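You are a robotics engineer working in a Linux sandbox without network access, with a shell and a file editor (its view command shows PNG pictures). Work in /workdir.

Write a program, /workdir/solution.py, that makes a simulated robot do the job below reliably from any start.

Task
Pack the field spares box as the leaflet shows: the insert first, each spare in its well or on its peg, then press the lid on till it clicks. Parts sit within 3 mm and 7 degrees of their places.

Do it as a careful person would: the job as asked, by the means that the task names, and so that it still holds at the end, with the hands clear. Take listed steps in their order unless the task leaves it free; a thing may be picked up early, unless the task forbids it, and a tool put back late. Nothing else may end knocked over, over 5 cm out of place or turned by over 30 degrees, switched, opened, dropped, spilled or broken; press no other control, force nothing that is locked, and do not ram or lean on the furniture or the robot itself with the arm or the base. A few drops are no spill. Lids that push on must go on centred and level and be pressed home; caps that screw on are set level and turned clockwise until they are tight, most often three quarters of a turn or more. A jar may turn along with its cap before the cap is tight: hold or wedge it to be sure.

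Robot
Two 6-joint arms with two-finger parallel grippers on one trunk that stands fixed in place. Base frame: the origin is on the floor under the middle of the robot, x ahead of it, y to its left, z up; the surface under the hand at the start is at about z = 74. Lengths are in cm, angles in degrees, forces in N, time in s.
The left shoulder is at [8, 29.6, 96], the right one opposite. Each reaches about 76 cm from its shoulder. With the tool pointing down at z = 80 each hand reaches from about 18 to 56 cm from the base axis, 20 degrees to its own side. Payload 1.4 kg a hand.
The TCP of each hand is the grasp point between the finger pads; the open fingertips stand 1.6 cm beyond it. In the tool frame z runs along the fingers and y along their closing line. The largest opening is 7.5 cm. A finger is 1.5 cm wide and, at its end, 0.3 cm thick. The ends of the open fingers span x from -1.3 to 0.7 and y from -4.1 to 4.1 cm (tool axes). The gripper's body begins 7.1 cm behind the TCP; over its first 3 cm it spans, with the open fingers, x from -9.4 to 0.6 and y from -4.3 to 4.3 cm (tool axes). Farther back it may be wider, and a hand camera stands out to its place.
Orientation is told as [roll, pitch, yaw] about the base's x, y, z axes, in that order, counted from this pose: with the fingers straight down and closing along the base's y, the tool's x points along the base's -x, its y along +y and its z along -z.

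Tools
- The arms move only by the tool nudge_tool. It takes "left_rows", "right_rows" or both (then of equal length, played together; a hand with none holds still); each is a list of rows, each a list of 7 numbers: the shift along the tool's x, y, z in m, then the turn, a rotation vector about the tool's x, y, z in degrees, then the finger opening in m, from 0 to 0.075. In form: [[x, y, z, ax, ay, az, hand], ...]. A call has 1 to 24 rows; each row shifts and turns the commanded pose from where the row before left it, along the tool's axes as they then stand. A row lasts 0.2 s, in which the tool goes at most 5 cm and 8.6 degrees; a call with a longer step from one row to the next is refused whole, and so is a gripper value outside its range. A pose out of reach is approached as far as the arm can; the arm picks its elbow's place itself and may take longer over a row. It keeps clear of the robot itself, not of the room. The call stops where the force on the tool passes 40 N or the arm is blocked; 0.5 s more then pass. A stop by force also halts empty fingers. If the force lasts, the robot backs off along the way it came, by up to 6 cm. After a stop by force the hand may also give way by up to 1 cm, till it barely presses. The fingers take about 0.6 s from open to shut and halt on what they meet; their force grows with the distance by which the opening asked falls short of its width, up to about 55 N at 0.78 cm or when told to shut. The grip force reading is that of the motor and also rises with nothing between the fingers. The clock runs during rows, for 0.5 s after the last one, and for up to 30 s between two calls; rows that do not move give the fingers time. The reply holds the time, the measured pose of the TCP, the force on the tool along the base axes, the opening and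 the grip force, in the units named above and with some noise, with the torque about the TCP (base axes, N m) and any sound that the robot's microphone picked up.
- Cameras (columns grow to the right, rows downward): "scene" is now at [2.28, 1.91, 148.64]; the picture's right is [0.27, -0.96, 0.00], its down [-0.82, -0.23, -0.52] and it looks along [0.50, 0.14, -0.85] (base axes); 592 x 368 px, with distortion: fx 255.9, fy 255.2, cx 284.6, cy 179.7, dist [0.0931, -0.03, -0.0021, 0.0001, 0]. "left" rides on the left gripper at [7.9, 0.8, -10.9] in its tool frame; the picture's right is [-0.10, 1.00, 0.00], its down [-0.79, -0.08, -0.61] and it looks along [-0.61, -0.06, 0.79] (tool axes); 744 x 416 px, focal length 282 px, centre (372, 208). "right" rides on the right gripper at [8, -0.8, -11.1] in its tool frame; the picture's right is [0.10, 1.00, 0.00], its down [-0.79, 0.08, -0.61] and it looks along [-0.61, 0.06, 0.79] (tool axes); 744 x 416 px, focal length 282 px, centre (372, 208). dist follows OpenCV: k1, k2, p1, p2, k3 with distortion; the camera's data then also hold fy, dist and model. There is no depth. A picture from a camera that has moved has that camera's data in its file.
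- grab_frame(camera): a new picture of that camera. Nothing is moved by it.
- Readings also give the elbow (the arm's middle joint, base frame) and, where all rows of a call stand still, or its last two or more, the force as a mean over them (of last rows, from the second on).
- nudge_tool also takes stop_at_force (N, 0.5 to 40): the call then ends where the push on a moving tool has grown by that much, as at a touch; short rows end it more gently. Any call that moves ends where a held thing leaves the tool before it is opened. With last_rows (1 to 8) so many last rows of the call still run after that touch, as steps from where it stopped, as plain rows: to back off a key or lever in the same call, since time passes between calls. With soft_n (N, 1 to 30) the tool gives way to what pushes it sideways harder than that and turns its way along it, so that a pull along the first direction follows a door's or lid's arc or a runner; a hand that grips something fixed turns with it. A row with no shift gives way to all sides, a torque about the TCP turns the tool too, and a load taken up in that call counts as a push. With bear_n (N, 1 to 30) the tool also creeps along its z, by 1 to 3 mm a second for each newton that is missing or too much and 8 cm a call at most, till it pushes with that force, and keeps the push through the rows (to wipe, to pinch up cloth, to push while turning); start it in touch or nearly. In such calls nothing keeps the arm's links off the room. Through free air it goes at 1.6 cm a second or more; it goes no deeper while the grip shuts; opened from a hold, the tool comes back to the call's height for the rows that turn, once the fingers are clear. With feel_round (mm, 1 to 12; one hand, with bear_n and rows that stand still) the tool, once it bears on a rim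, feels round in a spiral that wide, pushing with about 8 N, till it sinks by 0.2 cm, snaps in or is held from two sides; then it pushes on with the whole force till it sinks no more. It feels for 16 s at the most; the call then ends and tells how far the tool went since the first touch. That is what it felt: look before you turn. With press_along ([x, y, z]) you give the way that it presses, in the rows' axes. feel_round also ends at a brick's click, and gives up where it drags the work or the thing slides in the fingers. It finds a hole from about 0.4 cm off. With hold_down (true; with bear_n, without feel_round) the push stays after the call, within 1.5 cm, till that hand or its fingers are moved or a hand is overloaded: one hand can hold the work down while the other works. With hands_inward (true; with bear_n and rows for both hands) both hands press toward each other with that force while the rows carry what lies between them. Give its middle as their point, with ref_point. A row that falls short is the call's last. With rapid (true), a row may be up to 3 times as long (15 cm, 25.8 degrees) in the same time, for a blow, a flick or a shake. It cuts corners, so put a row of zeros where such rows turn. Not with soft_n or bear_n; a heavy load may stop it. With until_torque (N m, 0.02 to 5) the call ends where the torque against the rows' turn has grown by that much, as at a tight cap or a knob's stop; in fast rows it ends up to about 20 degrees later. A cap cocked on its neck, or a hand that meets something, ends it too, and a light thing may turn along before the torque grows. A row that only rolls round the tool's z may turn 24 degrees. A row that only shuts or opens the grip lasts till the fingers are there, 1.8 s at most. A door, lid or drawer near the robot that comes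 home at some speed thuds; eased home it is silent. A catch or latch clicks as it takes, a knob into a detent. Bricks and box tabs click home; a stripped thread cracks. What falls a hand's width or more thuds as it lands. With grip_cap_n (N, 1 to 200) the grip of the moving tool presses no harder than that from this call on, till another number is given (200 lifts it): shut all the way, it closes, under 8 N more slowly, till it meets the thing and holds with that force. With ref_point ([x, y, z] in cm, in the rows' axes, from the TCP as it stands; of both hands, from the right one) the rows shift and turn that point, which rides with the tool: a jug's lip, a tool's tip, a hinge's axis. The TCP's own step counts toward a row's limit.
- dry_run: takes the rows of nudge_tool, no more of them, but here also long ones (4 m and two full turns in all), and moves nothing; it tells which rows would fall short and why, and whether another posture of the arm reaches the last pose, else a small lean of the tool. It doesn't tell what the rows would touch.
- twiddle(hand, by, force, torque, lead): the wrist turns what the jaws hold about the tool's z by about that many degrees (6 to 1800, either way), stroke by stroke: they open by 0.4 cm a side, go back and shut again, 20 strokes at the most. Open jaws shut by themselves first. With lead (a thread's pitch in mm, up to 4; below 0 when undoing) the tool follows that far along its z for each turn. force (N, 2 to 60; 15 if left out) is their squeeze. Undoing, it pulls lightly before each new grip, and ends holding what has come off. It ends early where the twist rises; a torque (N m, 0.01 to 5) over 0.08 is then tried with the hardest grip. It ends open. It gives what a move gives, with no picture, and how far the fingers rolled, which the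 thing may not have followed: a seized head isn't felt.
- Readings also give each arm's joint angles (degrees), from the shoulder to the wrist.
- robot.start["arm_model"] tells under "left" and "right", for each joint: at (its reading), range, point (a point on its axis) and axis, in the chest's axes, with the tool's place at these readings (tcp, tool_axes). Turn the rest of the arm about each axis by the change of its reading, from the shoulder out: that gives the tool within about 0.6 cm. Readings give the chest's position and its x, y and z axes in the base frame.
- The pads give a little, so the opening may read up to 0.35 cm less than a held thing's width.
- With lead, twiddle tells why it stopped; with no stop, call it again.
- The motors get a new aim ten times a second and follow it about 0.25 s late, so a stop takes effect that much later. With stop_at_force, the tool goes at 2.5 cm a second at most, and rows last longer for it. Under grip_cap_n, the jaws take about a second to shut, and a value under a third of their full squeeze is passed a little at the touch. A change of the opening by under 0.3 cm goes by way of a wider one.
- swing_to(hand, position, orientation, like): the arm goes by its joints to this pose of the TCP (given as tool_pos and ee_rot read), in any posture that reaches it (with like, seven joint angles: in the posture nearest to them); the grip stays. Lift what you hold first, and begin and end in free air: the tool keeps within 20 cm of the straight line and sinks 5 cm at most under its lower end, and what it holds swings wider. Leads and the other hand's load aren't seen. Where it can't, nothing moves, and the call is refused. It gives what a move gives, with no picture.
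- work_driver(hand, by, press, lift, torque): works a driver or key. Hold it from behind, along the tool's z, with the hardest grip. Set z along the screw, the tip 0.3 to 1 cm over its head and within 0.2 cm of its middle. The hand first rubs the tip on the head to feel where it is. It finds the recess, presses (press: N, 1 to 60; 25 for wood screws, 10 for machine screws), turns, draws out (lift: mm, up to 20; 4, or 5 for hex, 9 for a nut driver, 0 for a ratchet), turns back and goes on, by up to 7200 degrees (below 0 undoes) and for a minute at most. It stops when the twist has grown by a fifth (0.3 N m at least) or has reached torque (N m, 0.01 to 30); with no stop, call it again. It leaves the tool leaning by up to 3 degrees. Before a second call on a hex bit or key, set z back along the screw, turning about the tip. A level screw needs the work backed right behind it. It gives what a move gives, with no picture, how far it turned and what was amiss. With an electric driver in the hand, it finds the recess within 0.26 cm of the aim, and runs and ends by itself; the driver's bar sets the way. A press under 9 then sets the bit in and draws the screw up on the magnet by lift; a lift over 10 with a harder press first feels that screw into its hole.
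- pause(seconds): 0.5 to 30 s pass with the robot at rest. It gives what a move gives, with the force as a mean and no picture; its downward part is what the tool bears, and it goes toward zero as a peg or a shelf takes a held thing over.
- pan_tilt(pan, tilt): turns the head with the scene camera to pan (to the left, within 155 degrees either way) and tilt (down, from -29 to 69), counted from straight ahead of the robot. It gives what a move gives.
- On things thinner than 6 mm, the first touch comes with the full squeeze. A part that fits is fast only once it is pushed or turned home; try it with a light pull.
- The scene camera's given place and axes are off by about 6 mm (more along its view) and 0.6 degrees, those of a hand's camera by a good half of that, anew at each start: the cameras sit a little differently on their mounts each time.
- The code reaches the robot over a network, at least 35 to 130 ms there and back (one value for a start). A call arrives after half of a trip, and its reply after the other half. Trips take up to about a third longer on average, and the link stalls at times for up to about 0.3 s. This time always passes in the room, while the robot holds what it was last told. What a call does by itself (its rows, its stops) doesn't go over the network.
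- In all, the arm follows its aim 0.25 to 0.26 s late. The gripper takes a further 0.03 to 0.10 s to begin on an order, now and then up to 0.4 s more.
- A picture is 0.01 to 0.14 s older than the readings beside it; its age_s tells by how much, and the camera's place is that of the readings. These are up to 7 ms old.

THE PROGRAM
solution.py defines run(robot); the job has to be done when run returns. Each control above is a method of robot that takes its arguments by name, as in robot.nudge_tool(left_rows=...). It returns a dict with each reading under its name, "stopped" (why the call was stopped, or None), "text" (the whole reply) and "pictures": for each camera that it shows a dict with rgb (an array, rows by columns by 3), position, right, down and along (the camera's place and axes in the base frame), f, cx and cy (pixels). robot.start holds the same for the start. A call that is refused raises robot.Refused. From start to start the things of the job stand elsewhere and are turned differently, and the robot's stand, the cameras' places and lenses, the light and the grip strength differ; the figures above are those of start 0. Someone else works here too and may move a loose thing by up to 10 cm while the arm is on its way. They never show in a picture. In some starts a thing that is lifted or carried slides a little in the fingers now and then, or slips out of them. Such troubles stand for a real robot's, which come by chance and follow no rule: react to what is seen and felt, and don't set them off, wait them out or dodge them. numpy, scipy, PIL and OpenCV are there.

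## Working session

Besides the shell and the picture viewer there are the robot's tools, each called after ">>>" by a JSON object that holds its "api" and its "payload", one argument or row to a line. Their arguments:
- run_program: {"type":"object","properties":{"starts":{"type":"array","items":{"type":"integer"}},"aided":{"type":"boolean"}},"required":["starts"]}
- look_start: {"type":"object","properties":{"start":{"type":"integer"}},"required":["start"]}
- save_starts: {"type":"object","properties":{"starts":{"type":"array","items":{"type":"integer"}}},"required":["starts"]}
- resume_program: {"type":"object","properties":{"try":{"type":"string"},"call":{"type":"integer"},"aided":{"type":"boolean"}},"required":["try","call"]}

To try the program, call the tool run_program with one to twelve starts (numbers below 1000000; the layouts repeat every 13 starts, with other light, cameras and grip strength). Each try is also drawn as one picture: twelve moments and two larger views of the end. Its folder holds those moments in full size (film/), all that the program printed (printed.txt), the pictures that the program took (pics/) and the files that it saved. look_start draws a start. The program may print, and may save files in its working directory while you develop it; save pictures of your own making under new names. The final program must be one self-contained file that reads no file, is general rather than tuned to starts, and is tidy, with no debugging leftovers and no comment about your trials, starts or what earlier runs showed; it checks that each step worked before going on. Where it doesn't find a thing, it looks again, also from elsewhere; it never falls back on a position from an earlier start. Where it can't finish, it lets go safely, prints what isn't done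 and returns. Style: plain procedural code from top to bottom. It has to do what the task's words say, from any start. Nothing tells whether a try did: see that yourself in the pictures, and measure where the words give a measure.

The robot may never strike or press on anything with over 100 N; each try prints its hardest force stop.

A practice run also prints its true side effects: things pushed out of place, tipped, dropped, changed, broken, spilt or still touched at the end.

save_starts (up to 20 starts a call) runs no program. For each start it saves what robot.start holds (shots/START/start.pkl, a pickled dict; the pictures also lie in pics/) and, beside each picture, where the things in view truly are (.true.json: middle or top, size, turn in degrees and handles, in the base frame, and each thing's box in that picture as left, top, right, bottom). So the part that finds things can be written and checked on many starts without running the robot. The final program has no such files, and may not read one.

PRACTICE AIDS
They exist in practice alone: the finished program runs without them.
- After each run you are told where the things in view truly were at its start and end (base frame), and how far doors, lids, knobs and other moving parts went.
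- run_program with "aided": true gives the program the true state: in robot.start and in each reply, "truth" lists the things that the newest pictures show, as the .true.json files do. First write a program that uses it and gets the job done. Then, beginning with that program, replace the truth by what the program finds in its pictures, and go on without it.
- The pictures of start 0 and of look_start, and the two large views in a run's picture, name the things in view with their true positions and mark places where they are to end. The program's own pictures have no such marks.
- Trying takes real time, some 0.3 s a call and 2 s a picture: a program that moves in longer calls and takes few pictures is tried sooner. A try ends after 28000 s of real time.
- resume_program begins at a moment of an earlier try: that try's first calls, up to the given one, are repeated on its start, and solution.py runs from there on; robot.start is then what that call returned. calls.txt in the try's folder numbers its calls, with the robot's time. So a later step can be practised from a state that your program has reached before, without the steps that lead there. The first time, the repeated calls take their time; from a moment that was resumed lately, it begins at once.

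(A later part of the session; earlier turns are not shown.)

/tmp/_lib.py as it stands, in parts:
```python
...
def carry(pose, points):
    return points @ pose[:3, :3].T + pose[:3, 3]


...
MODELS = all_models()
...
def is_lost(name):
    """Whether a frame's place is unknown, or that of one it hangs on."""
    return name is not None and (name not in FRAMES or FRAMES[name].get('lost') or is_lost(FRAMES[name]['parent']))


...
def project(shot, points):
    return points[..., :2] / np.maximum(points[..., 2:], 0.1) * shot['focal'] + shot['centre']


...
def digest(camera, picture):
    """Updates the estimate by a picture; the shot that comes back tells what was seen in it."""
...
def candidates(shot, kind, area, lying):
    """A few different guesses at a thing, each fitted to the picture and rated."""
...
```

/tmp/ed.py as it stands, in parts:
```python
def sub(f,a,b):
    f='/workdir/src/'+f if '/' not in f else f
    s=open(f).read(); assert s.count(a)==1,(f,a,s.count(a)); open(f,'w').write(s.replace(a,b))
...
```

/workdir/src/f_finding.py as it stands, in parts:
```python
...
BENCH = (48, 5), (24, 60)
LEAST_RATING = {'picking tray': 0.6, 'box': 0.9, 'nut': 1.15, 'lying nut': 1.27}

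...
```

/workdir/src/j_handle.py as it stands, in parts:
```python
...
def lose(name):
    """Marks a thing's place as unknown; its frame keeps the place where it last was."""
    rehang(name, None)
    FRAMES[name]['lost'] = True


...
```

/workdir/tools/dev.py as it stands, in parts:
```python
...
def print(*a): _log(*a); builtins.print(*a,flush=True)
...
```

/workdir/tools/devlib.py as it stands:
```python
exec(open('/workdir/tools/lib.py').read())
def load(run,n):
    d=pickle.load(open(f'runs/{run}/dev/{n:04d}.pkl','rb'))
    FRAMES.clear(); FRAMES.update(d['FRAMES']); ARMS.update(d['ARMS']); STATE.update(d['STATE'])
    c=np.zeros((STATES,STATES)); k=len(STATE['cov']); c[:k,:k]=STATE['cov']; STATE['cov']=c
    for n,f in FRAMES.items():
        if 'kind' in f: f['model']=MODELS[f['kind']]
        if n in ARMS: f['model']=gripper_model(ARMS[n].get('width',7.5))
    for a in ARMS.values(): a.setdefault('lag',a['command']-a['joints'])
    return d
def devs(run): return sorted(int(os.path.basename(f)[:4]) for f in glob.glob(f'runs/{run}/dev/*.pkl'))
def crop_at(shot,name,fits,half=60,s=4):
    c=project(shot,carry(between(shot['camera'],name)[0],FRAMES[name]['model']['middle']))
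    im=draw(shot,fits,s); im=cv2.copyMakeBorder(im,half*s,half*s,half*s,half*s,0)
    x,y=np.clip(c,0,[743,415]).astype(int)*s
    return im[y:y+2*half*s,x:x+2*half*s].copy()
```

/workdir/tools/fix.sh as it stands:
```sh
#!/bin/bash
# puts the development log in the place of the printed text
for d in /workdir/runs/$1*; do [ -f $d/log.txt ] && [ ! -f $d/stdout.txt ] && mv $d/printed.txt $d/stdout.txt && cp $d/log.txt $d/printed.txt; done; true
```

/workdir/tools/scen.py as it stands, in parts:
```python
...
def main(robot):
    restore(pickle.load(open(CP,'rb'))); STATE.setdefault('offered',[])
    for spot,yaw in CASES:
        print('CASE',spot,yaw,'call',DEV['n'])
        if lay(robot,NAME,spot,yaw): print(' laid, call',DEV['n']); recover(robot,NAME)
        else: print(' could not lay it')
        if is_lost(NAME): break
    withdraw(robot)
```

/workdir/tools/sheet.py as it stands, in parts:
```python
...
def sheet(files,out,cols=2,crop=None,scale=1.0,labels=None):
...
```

```bash
cd /workdir && tools/fix.sh 035; ls runs | tail -3; grep -E '=====|grasp|gripped|lifted|rests|setback|FOUND|CASE|TEXT' runs/035_start42/printed.txt | cut -c1-190
```

```text
034_start110
034_start111
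035_start42
CASE (36, -8) 90 call 589
[589 712s] ===== nut 1 right 55 0 cost 11.0 open 4.0 [ 47.26 -28.87  74.  ] -> None [36.   -8.8  74.86]
[602 733s] grasp [-1.12  0.03  0.08 -0.   -0.54 -0.06] true [47.7, -28.8] z74.0 yaw-59.0 tilt0 | est [ 47.27 -28.89  74.  ] yaw-0.1 tilt0.0
[603 735s] gripped 1.57 1.8 21.3
[606 738s] lifted [-0.19  0.01 -0.64 -0.29  0.84  0.06] true [48.2, -28.8] z84.0 yaw-59.0 tilt2 | est [ 47.89 -28.94  84.11] yaw-0.0 tilt1.8
[630 766s] rests [-0.19  1.87 -0.04  0.44  0.03 -0.15] true [36.1, -8.2] z74.0 yaw1.0 tilt90 | est [35.81 -8.8  74.86] yaw-0.3 tilt90.0
[646 817s] FOUND nut 1 1.27 true [36.1, -8.2] z74.0 yaw1.0 tilt90 | est [36.11 -8.82 74.85] yaw-179.5 tilt90.5
[646 817s] ===== nut 1 left -40 0 cost 13.4 open 4.0 [36.11 -8.82 74.85] -> None [33. 10. 74.]
[658 841s] grasp [-0.18  0.85  0.89  0.09 -0.38  0.38] true [36.1, -8.2] z74.0 yaw1.0 tilt90 | est [36.09 -8.82 74.82] yaw179.9 tilt90.2
[659 843s] gripped 1.78 1.8 22.2
[662 846s] lifted [ 0.01  1.51 -1.35 -0.14  0.36 -0.32] true [36.3, -8.5] z83.2 yaw0.0 tilt91 | est [36.33 -9.09 84.13] yaw179.3 tilt91.0
[684 871s] rests [-1.24 -0.91 -0.02 -0.01 -0.01  0.67] true [32.9, 9.7] z74.0 yaw-14.0 tilt0 | est [33.14 10.06 74.  ] yaw165.7 tilt0.0
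CASE (60, -3) 90 call 684
[684 871s] ===== nut 1 left 51 0 cost 28.2 open 2.8 [33.14 10.06 74.  ] -> None [60.   -3.8  75.26]
[694 886s] grasp [-0.08  0.23 -0.64 -0.29  0.06 -0.11] true [32.9, 9.7] z74.0 yaw-14.0 tilt0 | est [33.15 10.   73.98] yaw164.9 tilt0.0
[695 888s] gripped 1.78 1.8 21.6
[698 891s] lifted [ 0.16  0.11 -0.42 -0.06 -0.45  0.17] true [33.6, 9.1] z84.1 yaw-14.0 tilt3 | est [34.05  9.36 84.29] yaw164.7 tilt3.2
[734 930s] rests [-1.68 -2.37 -0.11  1.65 -1.17  0.16] true [59.4, -2.8] z74.0 yaw-178.0 tilt90 | est [59.71 -3.81 75.25] yaw2.0 tilt90.0
[760 1031s] FOUND nut 1 1.28 true [59.4, -2.8] z74.0 yaw-178.0 tilt90 | est [59.72 -3.73 75.26] yaw-180.0 tilt89.0
[760 1031s] ===== nut 1 left 51 0 cost 27.4 open 4.0 [59.72 -3.73 75.26] -> None [33. -5. 74.]
[789 1076s] grasp [ 1.74 -2.   -2.21  0.32  0.38  1.01] true [59.4, -2.8] z74.0 yaw-178.0 tilt90 | est [59.51 -3.77 75.29] yaw-178.9 tilt90.7
[790 1078s] gripped 0.0 1.8 9.0
  setback the fingers did not close on it
[809 1109s] FOUND nut 1 1.38 true [58.8, -4.7] z74.0 yaw96.0 tilt90 | est [60.65 -4.27 75.27] yaw-84.5 tilt90.2
[809 1109s] ===== nut 1 right -40 0 cost 14.3 open 4.0 [60.65 -4.27 75.27] -> None [28. -5. 74.]
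[822 1136s] grasp [ 1.2  -0.62  0.08 -0.19 -0.2  -0.16] true [58.8, -4.6] z74.0 yaw96.0 tilt90 | est [59.65 -4.8  75.19] yaw-84.9 tilt89.7
[823 1138s] gripped 1.78 1.8 20.3
[827 1142s] lifted [-0.15  1.16 -0.2  -0.08  0.3   2.58] true [58.6, -4.8] z83.3 yaw98.0 tilt91 | est [59.39 -5.08 84.34] yaw-84.3 tilt88.7
[851 1168s] rests [ 3.8  -3.59 -0.04 -0.02  0.    1.09] true [27.7, -5.6] z74.0 yaw136.0 tilt180 | est [27.56 -5.27 74.  ] yaw-103.9 tilt0.0
CASE (69, -12) 0 call 851
[851 1168s] ===== nut 1 right 53 0 cost 3.2 open 4.0 [27.56 -5.27 74.  ] -> None [ 28.   -15.8   74.86]
[862 1186s] grasp [ 0.62 -0.07 -0.23 -0.05  0.02 -0.17] true [27.7, -5.6] z74.0 yaw136.0 tilt180 | est [27.69 -5.21 73.99] yaw-105.0 tilt0.0
[863 1189s] gripped 1.57 1.8 21.4
[866 1192s] lifted [ 0.16 -1.15 -0.38  1.77 -1.07 -3.11] true [28.4, -5.1] z83.5 yaw127.0 tilt177 | est [28.38 -4.94 83.55] yaw-108.1 tilt3.1
[893 1220s] rests [-4.91  4.94 -4.15  0.69  0.73 -3.43] true [29.1, -15.7] z73.6 yaw-178.0 tilt90 | est [ 28.7  -16.21  74.86] yaw-179.0 tilt90.0
[893 1220s] ===== nut 1 right 140 0 cost 12.9 open 4.0 [ 28.7  -16.21  74.86] -> None [ 68.2  -12.    74.86]
  setback it is not where it was
[957 1437s] FOUND nut 1 1.29 true [29.1, -15.7] z73.6 yaw-178.0 tilt90 | est [ 28.92 -14.51  74.86] yaw1.0 tilt90.5
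[957 1437s] ===== nut 1 right 61 0 cost 6.4 open 4.0 [ 28.92 -14.51  74.86] -> None [ 32.43 -10.57  74.86]
[968 1462s] grasp [ 0.28 -0.45  0.3   0.22 -1.16  0.16] true [29.1, -15.7] z73.6 yaw-178.0 tilt90 | est [ 28.94 -14.54  74.9 ] yaw1.3 tilt91.5
[969 1464s] gripped 1.78 1.8 21.4
[972 1467s] lifted [0.43 1.02 0.09 1.66 0.44 1.98] true [29.5, -15.7] z82.5 yaw-178.0 tilt90 | est [ 29.41 -14.61  83.95] yaw1.8 tilt91.9
[997 1495s] rests [-0.29  0.01 -0.75 -0.   -0.39  1.06] true [33.1, -10.3] z73.6 yaw-44.0 tilt90 | est [ 32.4  -10.64  74.86] yaw134.6 tilt90.0
[997 1495s] ===== nut 1 right 140 0 cost 17.9 open 4.0 [ 32.4  -10.64  74.86] -> None [ 68.2  -12.    74.86]
[1013 1513s] grasp [ 0.7  -0.05 -0.11 -0.08  0.33 -0.29] true [33.1, -10.3] z73.6 yaw-44.0 tilt90 | est [ 32.45 -10.59  74.86] yaw134.6 tilt90.0
[1014 1515s] gripped 1.78 1.8 22.1
[1017 1519s] lifted [ 0.07 -0.64  1.1  -0.73  0.05 -1.49] true [33.6, -10.0] z83.2 yaw-42.0 tilt88 | est [ 33.09 -10.15  84.57] yaw134.8 tilt87.3
[1055 1558s] rests [-1.46 -0.26 -5.06  0.02 -0.4  -0.74] true [68.7, -11.6] z73.6 yaw-90.0 tilt90 | est [ 67.69 -12.15  74.83] yaw89.6 tilt90.0
[1058 1562s] FOUND nut 1 1.33 true [68.7, -11.6] z73.6 yaw-90.0 tilt90 | est [ 67.99 -11.89  74.86] yaw89.5 tilt90.0
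[1058 1562s] ===== nut 1 right 140 0 cost 14.4 open 4.0 [ 67.99 -11.89  74.86] -> None [ 33.   -10.8   74.86]
[1076 1592s] grasp [ 0.97 -0.53  0.56 -0.41 -0.21 -0.27] true [68.7, -11.6] z73.6 yaw-90.0 tilt90 | est [ 67.94 -11.94  74.79] yaw89.3 tilt90.1
[1077 1594s] gripped 1.82 1.8 20.8
[1081 1599s] lifted [ 0.1   1.46  0.68  1.35 -1.78  0.48] true [67.9, -12.0] z83.0 yaw-95.0 tilt93 | est [ 67.09 -12.47  84.21] yaw87.9 tilt94.1
[1107 1628s] rests [ 3.27  0.   -0.34 -0.   -0.    0.25] true [32.8, -10.5] z73.6 yaw1.0 tilt90 | est [ 32.67 -10.83  74.86] yaw180.0 tilt90.0
[1107 1628s] ===== nut 1 right 53 0 cost 9.3 open 4.0 [ 32.67 -10.83  74.86] -> None [33. -0. 74.]
[1114 1638s] grasp [ 0.63 -0.21 -0.43 -0.16 -0.05  0.07] true [32.8, -10.5] z73.6 yaw1.0 tilt90 | est [ 32.67 -10.92  74.88] yaw179.3 tilt90.0
[1115 1641s] gripped 1.78 1.8 22.6
[1118 1644s] lifted [-0.38  1.17 -0.23  0.12  0.22 -2.27] true [32.6, -10.6] z82.4 yaw-1.0 tilt91 | est [ 32.58 -11.04  83.75] yaw179.1 tilt90.8
[1147 1676s] rests [ 0.79 -2.91  0.    0.   -0.   -1.18] true [32.9, -0.2] z74.0 yaw52.0 tilt0 | est [32.97  0.3  74.  ] yaw168.8 tilt0.0
CASE (48, -6) 180 call 1147
[1147 1676s] ===== nut 1 right 0 0 cost 13.6 open 4.0 [32.97  0.3  74.  ] -> None [ 33. -10.  74.]
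[1163 1702s] grasp [ 0.45  0.82 -0.09  0.27 -0.58 -0.49] true [32.9, -0.2] z74.0 yaw52.0 tilt0 | est [33.07  0.2  74.02] yaw171.6 tilt0.0
[1164 1705s] gripped 1.61 1.8 22.3
[1167 1708s] lifted [-0.01 -0.31  0.24  0.3  -0.78  0.34] true [32.7, -0.4] z83.0 yaw54.0 tilt1 | est [32.88 -0.05 83.05] yaw172.3 tilt1.2
[1191 1733s] rests [ 0.51 -1.98  0.04 -0.   -0.    1.53] true [33.1, -10.2] z74.0 yaw32.0 tilt0 | est [33.05 -9.8  74.  ] yaw151.5 tilt0.0
[1191 1733s] ===== nut 1 left 53 0 cost 4.1 open 4.0 [33.05 -9.8  74.  ] -> None [27.43 -5.57 74.86]
[1203 1757s] grasp [ 0.19  0.75  0.29 -0.2  -0.01  0.26] true [33.1, -10.2] z74.0 yaw32.0 tilt0 | est [33.04 -9.81 74.01] yaw150.9 tilt0.0
[1204 1759s] gripped 1.57 1.8 21.4
[1207 1762s] lifted [ 0.45 -0.44  0.27 -0.16 -0.65 -0.85] true [33.3, -10.3] z82.9 yaw32.0 tilt0 | est [33.24 -9.94 82.91] yaw150.0 tilt0.2
[1234 1792s] rests [-1.67 -0.96 -4.13 -0.52  0.87 -0.53] true [27.7, -5.7] z74.0 yaw136.0 tilt90 | est [27.01 -5.72 74.85] yaw-46.0 tilt90.0
[1234 1792s] ===== nut 1 left 53 0 cost 9.3 open 4.0 [27.01 -5.72 74.85] -> None [33. -5. 74.]
[1243 1811s] grasp [ 0.67  0.31  0.11 -0.06  0.02 -0.  ] true [27.7, -5.7] z74.0 yaw136.0 tilt90 | est [27.04 -5.73 74.86] yaw-45.7 tilt90.0
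[1244 1814s] gripped 1.82 1.8 21.0
[1247 1817s] lifted [  0.14   0.22   0.6    0.09  -0.68 -29.4 ] true [27.7, -5.7] z82.8 yaw136.0 tilt90 | est [27.17 -5.8  83.75] yaw-44.6 tilt90.6
[1278 1850s] rests [ -6.28   5.77   0.    -0.     0.   -29.39] true [33.5, -6.1] z74.0 yaw18.0 tilt0 | est [33.46 -5.72 74.  ] yaw135.6 tilt0.0
[1278 1850s] ===== nut 1 right -36 0 cost 57.8 open 4.0 [33.46 -5.72 74.  ] -> None [48.8  -6.   75.26]
[1294 1877s] grasp [-0.91 -0.15 -0.23 -0.19 -0.49 -0.07] true [33.5, -6.1] z74.0 yaw18.0 tilt0 | est [33.5  -5.76 73.98] yaw136.8 tilt0.1
[1295 1880s] gripped 1.57 1.8 21.0
[1298 1883s] lifted [-0.06 -0.18 -0.61 -0.4   0.57 15.3 ] true [33.9, -5.9] z83.5 yaw34.0 tilt2 | est [34.02 -5.61 83.49] yaw152.2 tilt2.5
[1323 1910s] rests [-5.16 -5.16 -8.52 -0.   -0.   15.27] true [51.0, -5.4] z74.4 yaw122.0 tilt0 | est [49.65 -5.27 75.26] yaw-90.0 tilt90.0
[1326 1916s] FOUND nut 1 1.29 true [51.0, -5.4] z74.4 yaw122.0 tilt0 | est [51.08 -5.36 74.41] yaw1.1 tilt0.0
```

```bash
cd /workdir && python3 - <<'E'
exec(open('/tmp/ed.py').read())
sub('f_finding.py',"'lying nut': 1.27}","'lying nut': 1.22}")
sub('/workdir/tools/scen.py',"    for spot,yaw in CASES:\n        print('CASE',spot","    for NAME,spot,yaw in CASES:\n        print('CASE',NAME,spot")
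sub('/workdir/tools/scen.py',"        if is_lost(NAME): break\n","")
E
cat > /tmp/case.py <<'E'
CP='/workdir/runs/033_start42/cp_589_done.pkl'
CASES=[('nut 1',(69,-12),90)]
E
cat > /tmp/case.py <<'E'
CP='/workdir/runs/033_start42/cp_477_done.pkl'
CASES=[('nut 1',(69,-12),100),('filter 2',(66,-24),95)]
E
tools/mk.sh tools/dev.py tools/scen.py /tmp/case.py
```

```text
2149 solution.py
```

>>> {"api": "resume_program", "payload": {
  "try": "033_start42",
  "call": 477,
  "aided": true
}}

```text
start 42: the program ran to its end; ended at 997 s after 278 calls; force stops 0; side effects: none; picture: runs/036_start42/film.png
truly, at the start (base frame, cm): field spares box middle [44.5, 17.0, 76.9], turned 37.0 degrees; moulded insert middle [49.9, 44.6, 76.4], turned -93.0 degrees; starter cord reel middle [34.8, -12.0, 75.5], turned -99.0 degrees; fuel filter middle [55.1, -21.8, 75.8], turned 55.0 degrees; fuel filter middle [57.1, -13.0, 76.2], turned 79.0 degrees; mixing oil shot middle [46.3, -10.4, 76.4], turned -52.0 degrees; gear grease pot middle [68.0, 11.9, 75.6], turned -155.0 degrees; fuel primer middle [67.1, -23.7, 75.5], turned 60.0 degrees; rim sprocket middle [38.9, -1.7, 74.6], turned 167.0 degrees; long cover nut middle [49.3, -22.8, 74.8], turned -55.0 degrees; long cover nut middle [47.7, -28.8, 74.8], turned -59.0 degrees; spares box lid middle [63.8, 43.9, 75.7], turned -93.0 degrees; lid tray middle [56.9, 44.3, 74.6], turned -93.0 degrees; orange t-shirt middle [53.1, 67.4, 77.6], its own corners (two of the hem, then the upper outer ends) [[45.3, 72.0, 74.6], [62.2, 72.7, 74.7], [58.3, 68.7, 74.6], [50.5, 66.8, 74.5]], the middle of its top edge [62.0, 63.9, 75.7], 18% lying open
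truly, at the end (base frame, cm): field spares box middle [45.1, 17.3, 76.9], turned 36.0 degrees; moulded insert middle [45.2, 17.4, 76.4], turned -144.0 degrees; starter cord reel middle [52.3, 19.4, 76.2], turned -58.0 degrees; fuel filter middle [28.6, 0.2, 75.8], turned 105.0 degrees; fuel filter middle [49.5, 24.9, 76.5], turned 107.0 degrees; mixing oil shot middle [48.6, 15.6, 76.7], turned -51.0 degrees; gear grease pot middle [41.0, 10.8, 76.3], turned -125.0 degrees; fuel primer middle [43.3, 20.5, 76.2], turned 144.0 degrees; rim sprocket middle [38.9, -1.7, 74.6], turned 167.0 degrees; long cover nut middle [49.3, -22.8, 74.8], turned -55.0 degrees; long cover nut middle [77.1, -16.1, 74.8], turned 11.0 degrees; spares box lid middle [63.8, 43.9, 75.7], turned -93.0 degrees; lid tray middle [56.9, 44.3, 74.6], turned -93.0 degrees; orange t-shirt middle [53.1, 67.4, 77.6], its own corners (two of the hem, then the upper outer ends) [[45.3, 72.0, 74.6], [62.2, 72.7, 74.7], [58.3, 68.7, 74.6], [50.5, 66.8, 74.5]], the middle of its top edge [62.0, 63.9, 75.7], 18% lying open
CASE nut 1 (69, -12) 100 call 477
  move right 55  to [ 32.2 -10. ] lean 90
  move right 90 ENDS to [ 69.14 -12.79] lean 90
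 laid, call 561
  at true [69.0, -11.6] z74.0 yaw12.0 tilt90 | est [ 68.95 -11.16  74.85] yaw10.1 tilt89.6
  move right -90 ENDS to [ 32.2 -10. ] lean 90
  setback it is not where it was
  at true [77.1, -16.1] z74.0 yaw11.0 tilt90 | est [ 77.26 -17.24  74.85] yaw-169.7 tilt89.5
  NO PLAN
CASE filter 2 (66, -24) 95 call 584
  move right 59  to [ 31.12 -10.  ] lean 90
  move right 90 ENDS to [ 66.16 -25.87] lean 90
 laid, call 662
  at true [66.4, -23.6] z73.7 yaw6.0 tilt90 | est [ 66.09 -22.89  74.74] yaw4.5 tilt90.2
  move right -90 ENDS to [ 31.13 -10.  ] lean 90
  at true [32.7, -10.8] z73.9 yaw90.0 tilt90 | est [ 31.44 -10.59  74.74] yaw89.2 tilt90.0
  move right 59  to [28.  0.] lean 0
  at true [28.6, 0.2] z74.0 yaw105.0 tilt180 | est [28.51  0.77 74.  ] yaw115.5 tilt0.0
  STANDS
```

```bash
cd /workdir && export OMP_NUM_THREADS=1 && tools/fix.sh 036; grep -vE 'creep|release' runs/036_start42/printed.txt | awk '/laid, call 561/{f=1} /NO PLAN/{f=0} /laid, call 662/{f=1} f' | cut -c1-150 | head -40; cat > /tmp/t24.py <<'E'
exec(open('/workdir/tools/devlib.py').read())
run='036_start42'; ims=[];lab=[]
for n in [k for k in devs(run) if 662<=k<=680]:
    d=load(run,n)
    if not is_lost('filter 2'): lose('filter 2')
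    shot=digest(d['camera'],d['picture'])
    if d['camera']=='scene': continue
    c=sorted(candidates(shot,'filter',((66,-24),(5,5)),True),key=lambda c:-c['rating'])
    print(n,' '.join(f"[foot {r['guess'][1,3]:.1f} dir {r['guess'][1,2]:+.1f} e{r['edge_match']:.2f} c{r['colour_match']:.2f} d{r['distinct']}]" for r in c[:3]))
    if c:
        r=c[0]; p=project(shot,carry(r['pose'],MODELS['filter']['middle'])).astype(int)
        im=cv2.copyMakeBorder(shot['image'].clip(0,255).astype(np.uint8)[...,::-1].copy(),60,60,60,60,0); ims.append(im[p[1]:p[1]+120,p[0]:p[0]+120]); lab.append(str(n))
sheet(ims[:6],'view/a.png',cols=3,scale=4,labels=lab)
E
python3 /tmp/t24.py
```

```text
 laid, call 561
[564 691s] look right rig:80/0 lid:109/4
[564 691s] FOUND nut 1 1.26 true [69.0, -11.6] z74.0 yaw12.0 tilt90 | est [ 68.95 -11.16  74.85] yaw10.1 tilt89.6
  at true [69.0, -11.6] z74.0 yaw12.0 tilt90 | est [ 68.95 -11.16  74.85] yaw10.1 tilt89.6
[564 691s] ===== nut 1 right -90 0 cost 10.1 open 3.8 [ 68.95 -11.16  74.85] -> None [ 32.2  -10.    74.86]
  move right -90 ENDS to [ 32.2 -10. ] lean 90
[567 713s] look right rig:80/0 nut:99/9
[569 716s] look right rig:80/0 nut?!:19/3
  setback it is not where it was
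[581 733s] look scene box:89/2 lid:98/17 ins:79/0 ree:99/0 pot:87/0 oil:68/0 fil:68/0 fil:47/0 pri:75/0 spr:99/0 nut:79/0
[584 742s] look right rig:80/0 lid:109/7
[584 742s] FOUND nut 1 1.27 true [77.1, -16.1] z74.0 yaw11.0 tilt90 | est [ 77.26 -17.24  74.85] yaw-169.7 tilt89.5
  at true [77.1, -16.1] z74.0 yaw11.0 tilt90 | est [ 77.26 -17.24  74.85] yaw-169.7 tilt89.5
 laid, call 662
[665 859s] look right rig:90/0 nut:79/1
[665 859s] FOUND filter 2 1.12 true [66.4, -23.6] z73.7 yaw6.0 tilt90 | est [ 66.09 -22.89  74.74] yaw4.5 tilt90.2
  at true [66.4, -23.6] z73.7 yaw6.0 tilt90 | est [ 66.09 -22.89  74.74] yaw4.5 tilt90.2
[665 859s] ===== filter 2 right -90 0 cost 8.1 open 5.9 [ 66.09 -22.89  74.74] -> None [ 31.13 -10.    74.74]
  move right -90 ENDS to [ 31.13 -10.  ] lean 90
[668 891s] look right rig:80/0 fil:78/2 nut:79/1
[670 894s] look right rig:80/0 fil:68/0
[675 899s] look right rig:80/0 fil:77/5
[677 901s] grasp [ 0.58 -0.28 -0.71 -0.16  0.13  0.27] true [66.4, -23.6] z73.7 yaw6.0 tilt90 | est [ 66.07 -22.9   74.72] yaw4.4 tilt89.9
[678 903s] gripped 3.6 3.7 21.9
[681 906s] look right fil?!:26/7 nut:79/8
[682 906s] look right fil:55/9 nut:79/2
[682 906s] lifted [-0.18 -2.08  2.69  1.02 -0.13  0.67] true [66.2, -24.3] z82.2 yaw6.0 tilt91 | est [ 65.97 -23.23  83.13] yaw4.3 tilt91.4
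[685 913s] look right fil:54/2
[712 938s] look right rig:80/0 fil:79/10
[712 938s] rests [-1.47 -5.68  3.13  0.8  -0.22  1.01] true [32.7, -10.8] z73.9 yaw90.0 tilt90 | est [ 31.44 -10.59  74.74] yaw89.2 tilt90.0
  at true [32.7, -10.8] z73.9 yaw90.0 tilt90 | est [ 31.44 -10.59  74.74] yaw89.2 tilt90.0
[712 938s] ===== filter 2 right 59 0 cost 7.2 open 3.7 [ 31.44 -10.59  74.74] -> None [28.  0. 74.]
  move right 59  to [28.  0.] lean 0
[715 946s] look right rig:70/0 box:99/4 ins:99/7 oil:79/3 fil:79/1 pri:98/0
[717 949s] look right rig:70/0 fil:79/1 spr:99/1
[719 951s] look right rig:70/0 fil:79/4 spr:99/3
[723 955s] grasp [-1.03  0.45 -1.    0.03 -0.51  0.22] true [32.7, -10.8] z73.9 yaw90.0 tilt90 | est [ 31.48 -10.54  74.72] yaw89.1 tilt90.0
[724 957s] gripped 1.4 1.5 21.6
[727 960s] look right box:99/3 ins:89/3 oil:79/3 fil:69/2 pri:98/0 spr:109/6
[727 960s] lifted [-0.3   0.61 -0.3   0.84 -0.28  0.41] true [32.6, -10.9] z83.0 yaw82.0 tilt90 | est [ 31.4  -10.64  83.74] yaw89.8 tilt90.5
662 [foot -15.6 dir -1.0 e0.15 c0.61 d54] [foot -18.4 dir +1.0 e0.18 c0.50 d55]
665 [foot -25.8 dir +1.0 e0.73 c0.82 d34] [foot -22.9 dir -1.0 e0.73 c0.78 d35] [foot -25.9 dir +1.0 e0.43 c0.77 d37]
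668 [foot -25.7 dir +1.0 e0.76 c0.83 d57] [foot -22.9 dir -1.0 e0.68 c0.81 d56] [foot -25.9 dir +1.0 e0.66 c0.83 d59]
670 [foot -25.7 dir +1.0 e0.74 c0.79 d54] [foot -25.6 dir +0.9 e0.68 c0.79 d60] [foot -22.9 dir -1.0 e0.49 c0.82 d59]
675 [foot -19.7 dir +0.2 e0.44 c0.51 d45]
```

View /workdir/view/a.png

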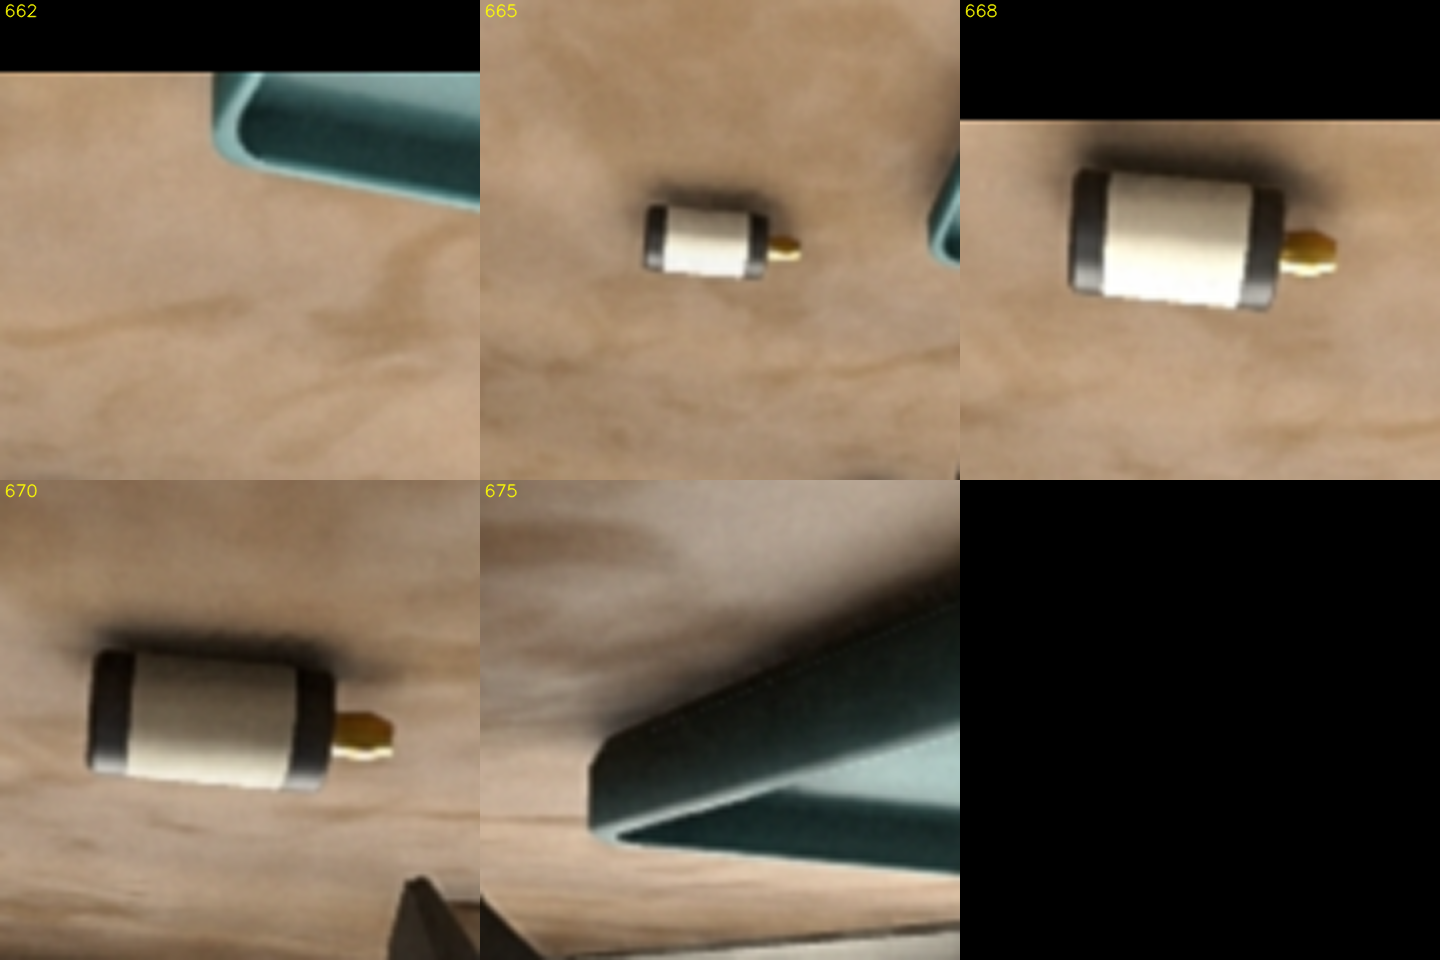

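```bash
cd /workdir; ls; ls src tools; wc -l src/*; md5sum solution.py tools/solution_034.py; diff -r /tmp/src_034 src
```

```text
__pycache__
ex1.py
ex10.py
ex11.py
ex12.py
ex13.py
ex2.py
ex22.py
ex25.py
ex28.py
ex3.py
ex30.py
ex4.py
ex5.py
ex6.py
ex7.py
ex8.py
ex9.py
pics
runs
shots
solution.py
src
start0
tools
view
src:
a_geometry.py
b_models.py
c_filter.py
d_vision.py
e_seeing.py
f_finding.py
g_motion.py
h_plan.py
j_handle.py
k_job.py

tools:
G.json
an5.py
ba.py
ba_ins.py
calib.py
calib_data.py
calls.py
clean.sh
creep.py
dev.py
devlib.py
edge.py
errfit.py
errfit2.py
exlib.py
find_test.py
fix.sh
kin.py
kin0.py
layouts.pkl
lib.py
lying_test.py
mk.sh
ov.py
plan_test.py
rect.py
replay.py
scen.py
sheet.py
solution_034.py
src_v1
sum.py
track.py
  118 src/a_geometry.py
  243 src/b_models.py
  151 src/c_filter.py
  221 src/d_vision.py
  121 src/e_seeing.py
  133 src/f_finding.py
  278 src/g_motion.py
  281 src/h_plan.py
  285 src/j_handle.py
  193 src/k_job.py
 2024 total
f047210e77e60ab65a1a4fc597203a7f  solution.py
d7458adf3eab0080860022052b85b219  tools/solution_034.py
diff -r /tmp/src_034/b_models.py src/b_models.py
5c5
< ANY, ORANGE, RED, YELLOW, GREEN, BLUE, TEAL, PALE, DARK, GREY = range(10)
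---
> ANY, ORANGE, RED, YELLOW, GREEN, BLUE, TEAL, PALE, DARK, GREY, STEEL = range(11)
6a7
> # Steel mirrors its surroundings, so its colour holds only where it faces up.
9c10
<            (0, 180, 0, 1, 0, 0.24), (0, 180, 0, 0.27, 0, 1)]
---
>            (0, 180, 0, 1, 0, 0.24), (0, 180, 0, 0.27, 0, 1), (0, 180, 0, 0.27, 0, 1)]
200,202c201,204
<     add_prism(model, carry(turn('z', 30), circle(6)) * flats / np.sqrt(3), height, ANY, 0.2)
<     add_circle(model, [0, 0, height], hole)
<     add_skin(model, circle(12) * (hole + flats / 2) / 2 + [0, 0, height], [0, 0, 1], GREY)
---
>     add_prism(model, carry(turn('z', 30), circle(6)) * flats / np.sqrt(3), height, STEEL, 0.2)
>     for z in (0, height):
>         add_circle(model, [0, 0, z], hole)
>     add_skin(model, circle(12) * (hole + flats / 2) / 2 + [0, 0, height], [0, 0, 1], STEEL)
diff -r /tmp/src_034/d_vision.py src/d_vision.py
36a37
>                 up=read_camera(picture)[2, :3],
97c98,99
<     spots = skin[(facing > 0.35) & (skin[:, 6] != ANY)]
---
>     upward = skin[:, 3:6] @ (shot['up'] @ pose[:3, :3]) > 0.8
>     spots = skin[(facing > 0.35) & (skin[:, 6] != ANY) & (upward | (skin[:, 6] != STEEL))]
diff -r /tmp/src_034/f_finding.py src/f_finding.py
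6c6
< LEAST_RATING = {'picking tray': 0.6, 'box': 0.9, 'nut': 1.15}
---
> LEAST_RATING = {'picking tray': 0.6, 'box': 0.9, 'nut': 1.15, 'lying nut': 1.22}
131c131
<         sure = candidate['rating'] > LEAST_RATING.get(kind, 1.0) - leniency
---
>         sure = candidate['rating'] > LEAST_RATING.get('lying ' * lying + kind, 1.0) - leniency
diff -r /tmp/src_034/h_plan.py src/h_plan.py
5c5
< # stood up by a steep tilt, or is first gripped from above (tilt 90) and laid down elsewhere.
---
> # stood up by a steep tilt, or is first taken at a still larger tilt and laid down elsewhere.
7c7,8
< TILTS = (0, 8, -8, 16, 24, 30, 36, 42, 47, 51, 53, 55, 57, 59, 61, -36, -40, -44, 90)
---
> TILTS = (0, 8, -8, 16, 24, 30, 36, 42, 47, 51, 53, 55, 57, 59, 61, -36, -40, -44)
> TURNING_TILTS = (90, -90, -65, 110, 125, 140)
14a16,18
> # A spare that lies across the arm's reach is taken by its two ends.
> BY_THE_ENDS = {kind: (0, length, length / 2 - 0.57, 4)
>                for kind, length in dict(pot=3.2, oil=4.0, reel=3.1, filter=3.7, nut=1.6).items()}
81c85,86
<     return np.array([tool_pose(pads, yaw, tilt) @ shift(*-PAD) for yaw in yaws]), yaws
---
>     roll = turn('z', 90 * (style == BY_THE_ENDS.get(kind)))
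>     return np.array([tool_pose(pads, yaw, tilt) @ roll @ shift(*-PAD) for yaw in yaws]), yaws
153,154c158,163
<     best = dict(cost=np.inf)
<     for style, tilt, hand, spare in itertools.product(GRIPS[source['kind']], TILTS, SIDE, (2.2, 1.0)):
---
>     best, kind = dict(cost=np.inf), source['kind']
>     grips = list(itertools.product(GRIPS[kind], TILTS))
>     if lean(target['pose']) > 45:
>         grips += [(GRIPS[kind][0], tilt) for tilt in TURNING_TILTS]
>         grips += [(BY_THE_ENDS[kind], tilt) for tilt in (90, -90) if kind in BY_THE_ENDS]
>     for (style, tilt), hand, spare in itertools.product(grips, SIDE, (2.2, 1.0)):
266c275
<     stops = free_sites(name)[:10] + free_sites(name, lying=True)[:10 * (plan['tilt'] == 90)]
---
>     stops = free_sites(name)[:10] + free_sites(name, lying=True)[:10 * (plan['tilt'] in TURNING_TILTS)]
diff -r /tmp/src_034/j_handle.py src/j_handle.py
60c60
<     loosen(name, doubt(0.1, 0.02, 1.5, 12 if kind == 'nut' else 2))
---
>     loosen(name, doubt(0.1, 0.1 if lean(plan['source']) > 45 else 0.02, 1.5, 12 if kind == 'nut' else 2))
```

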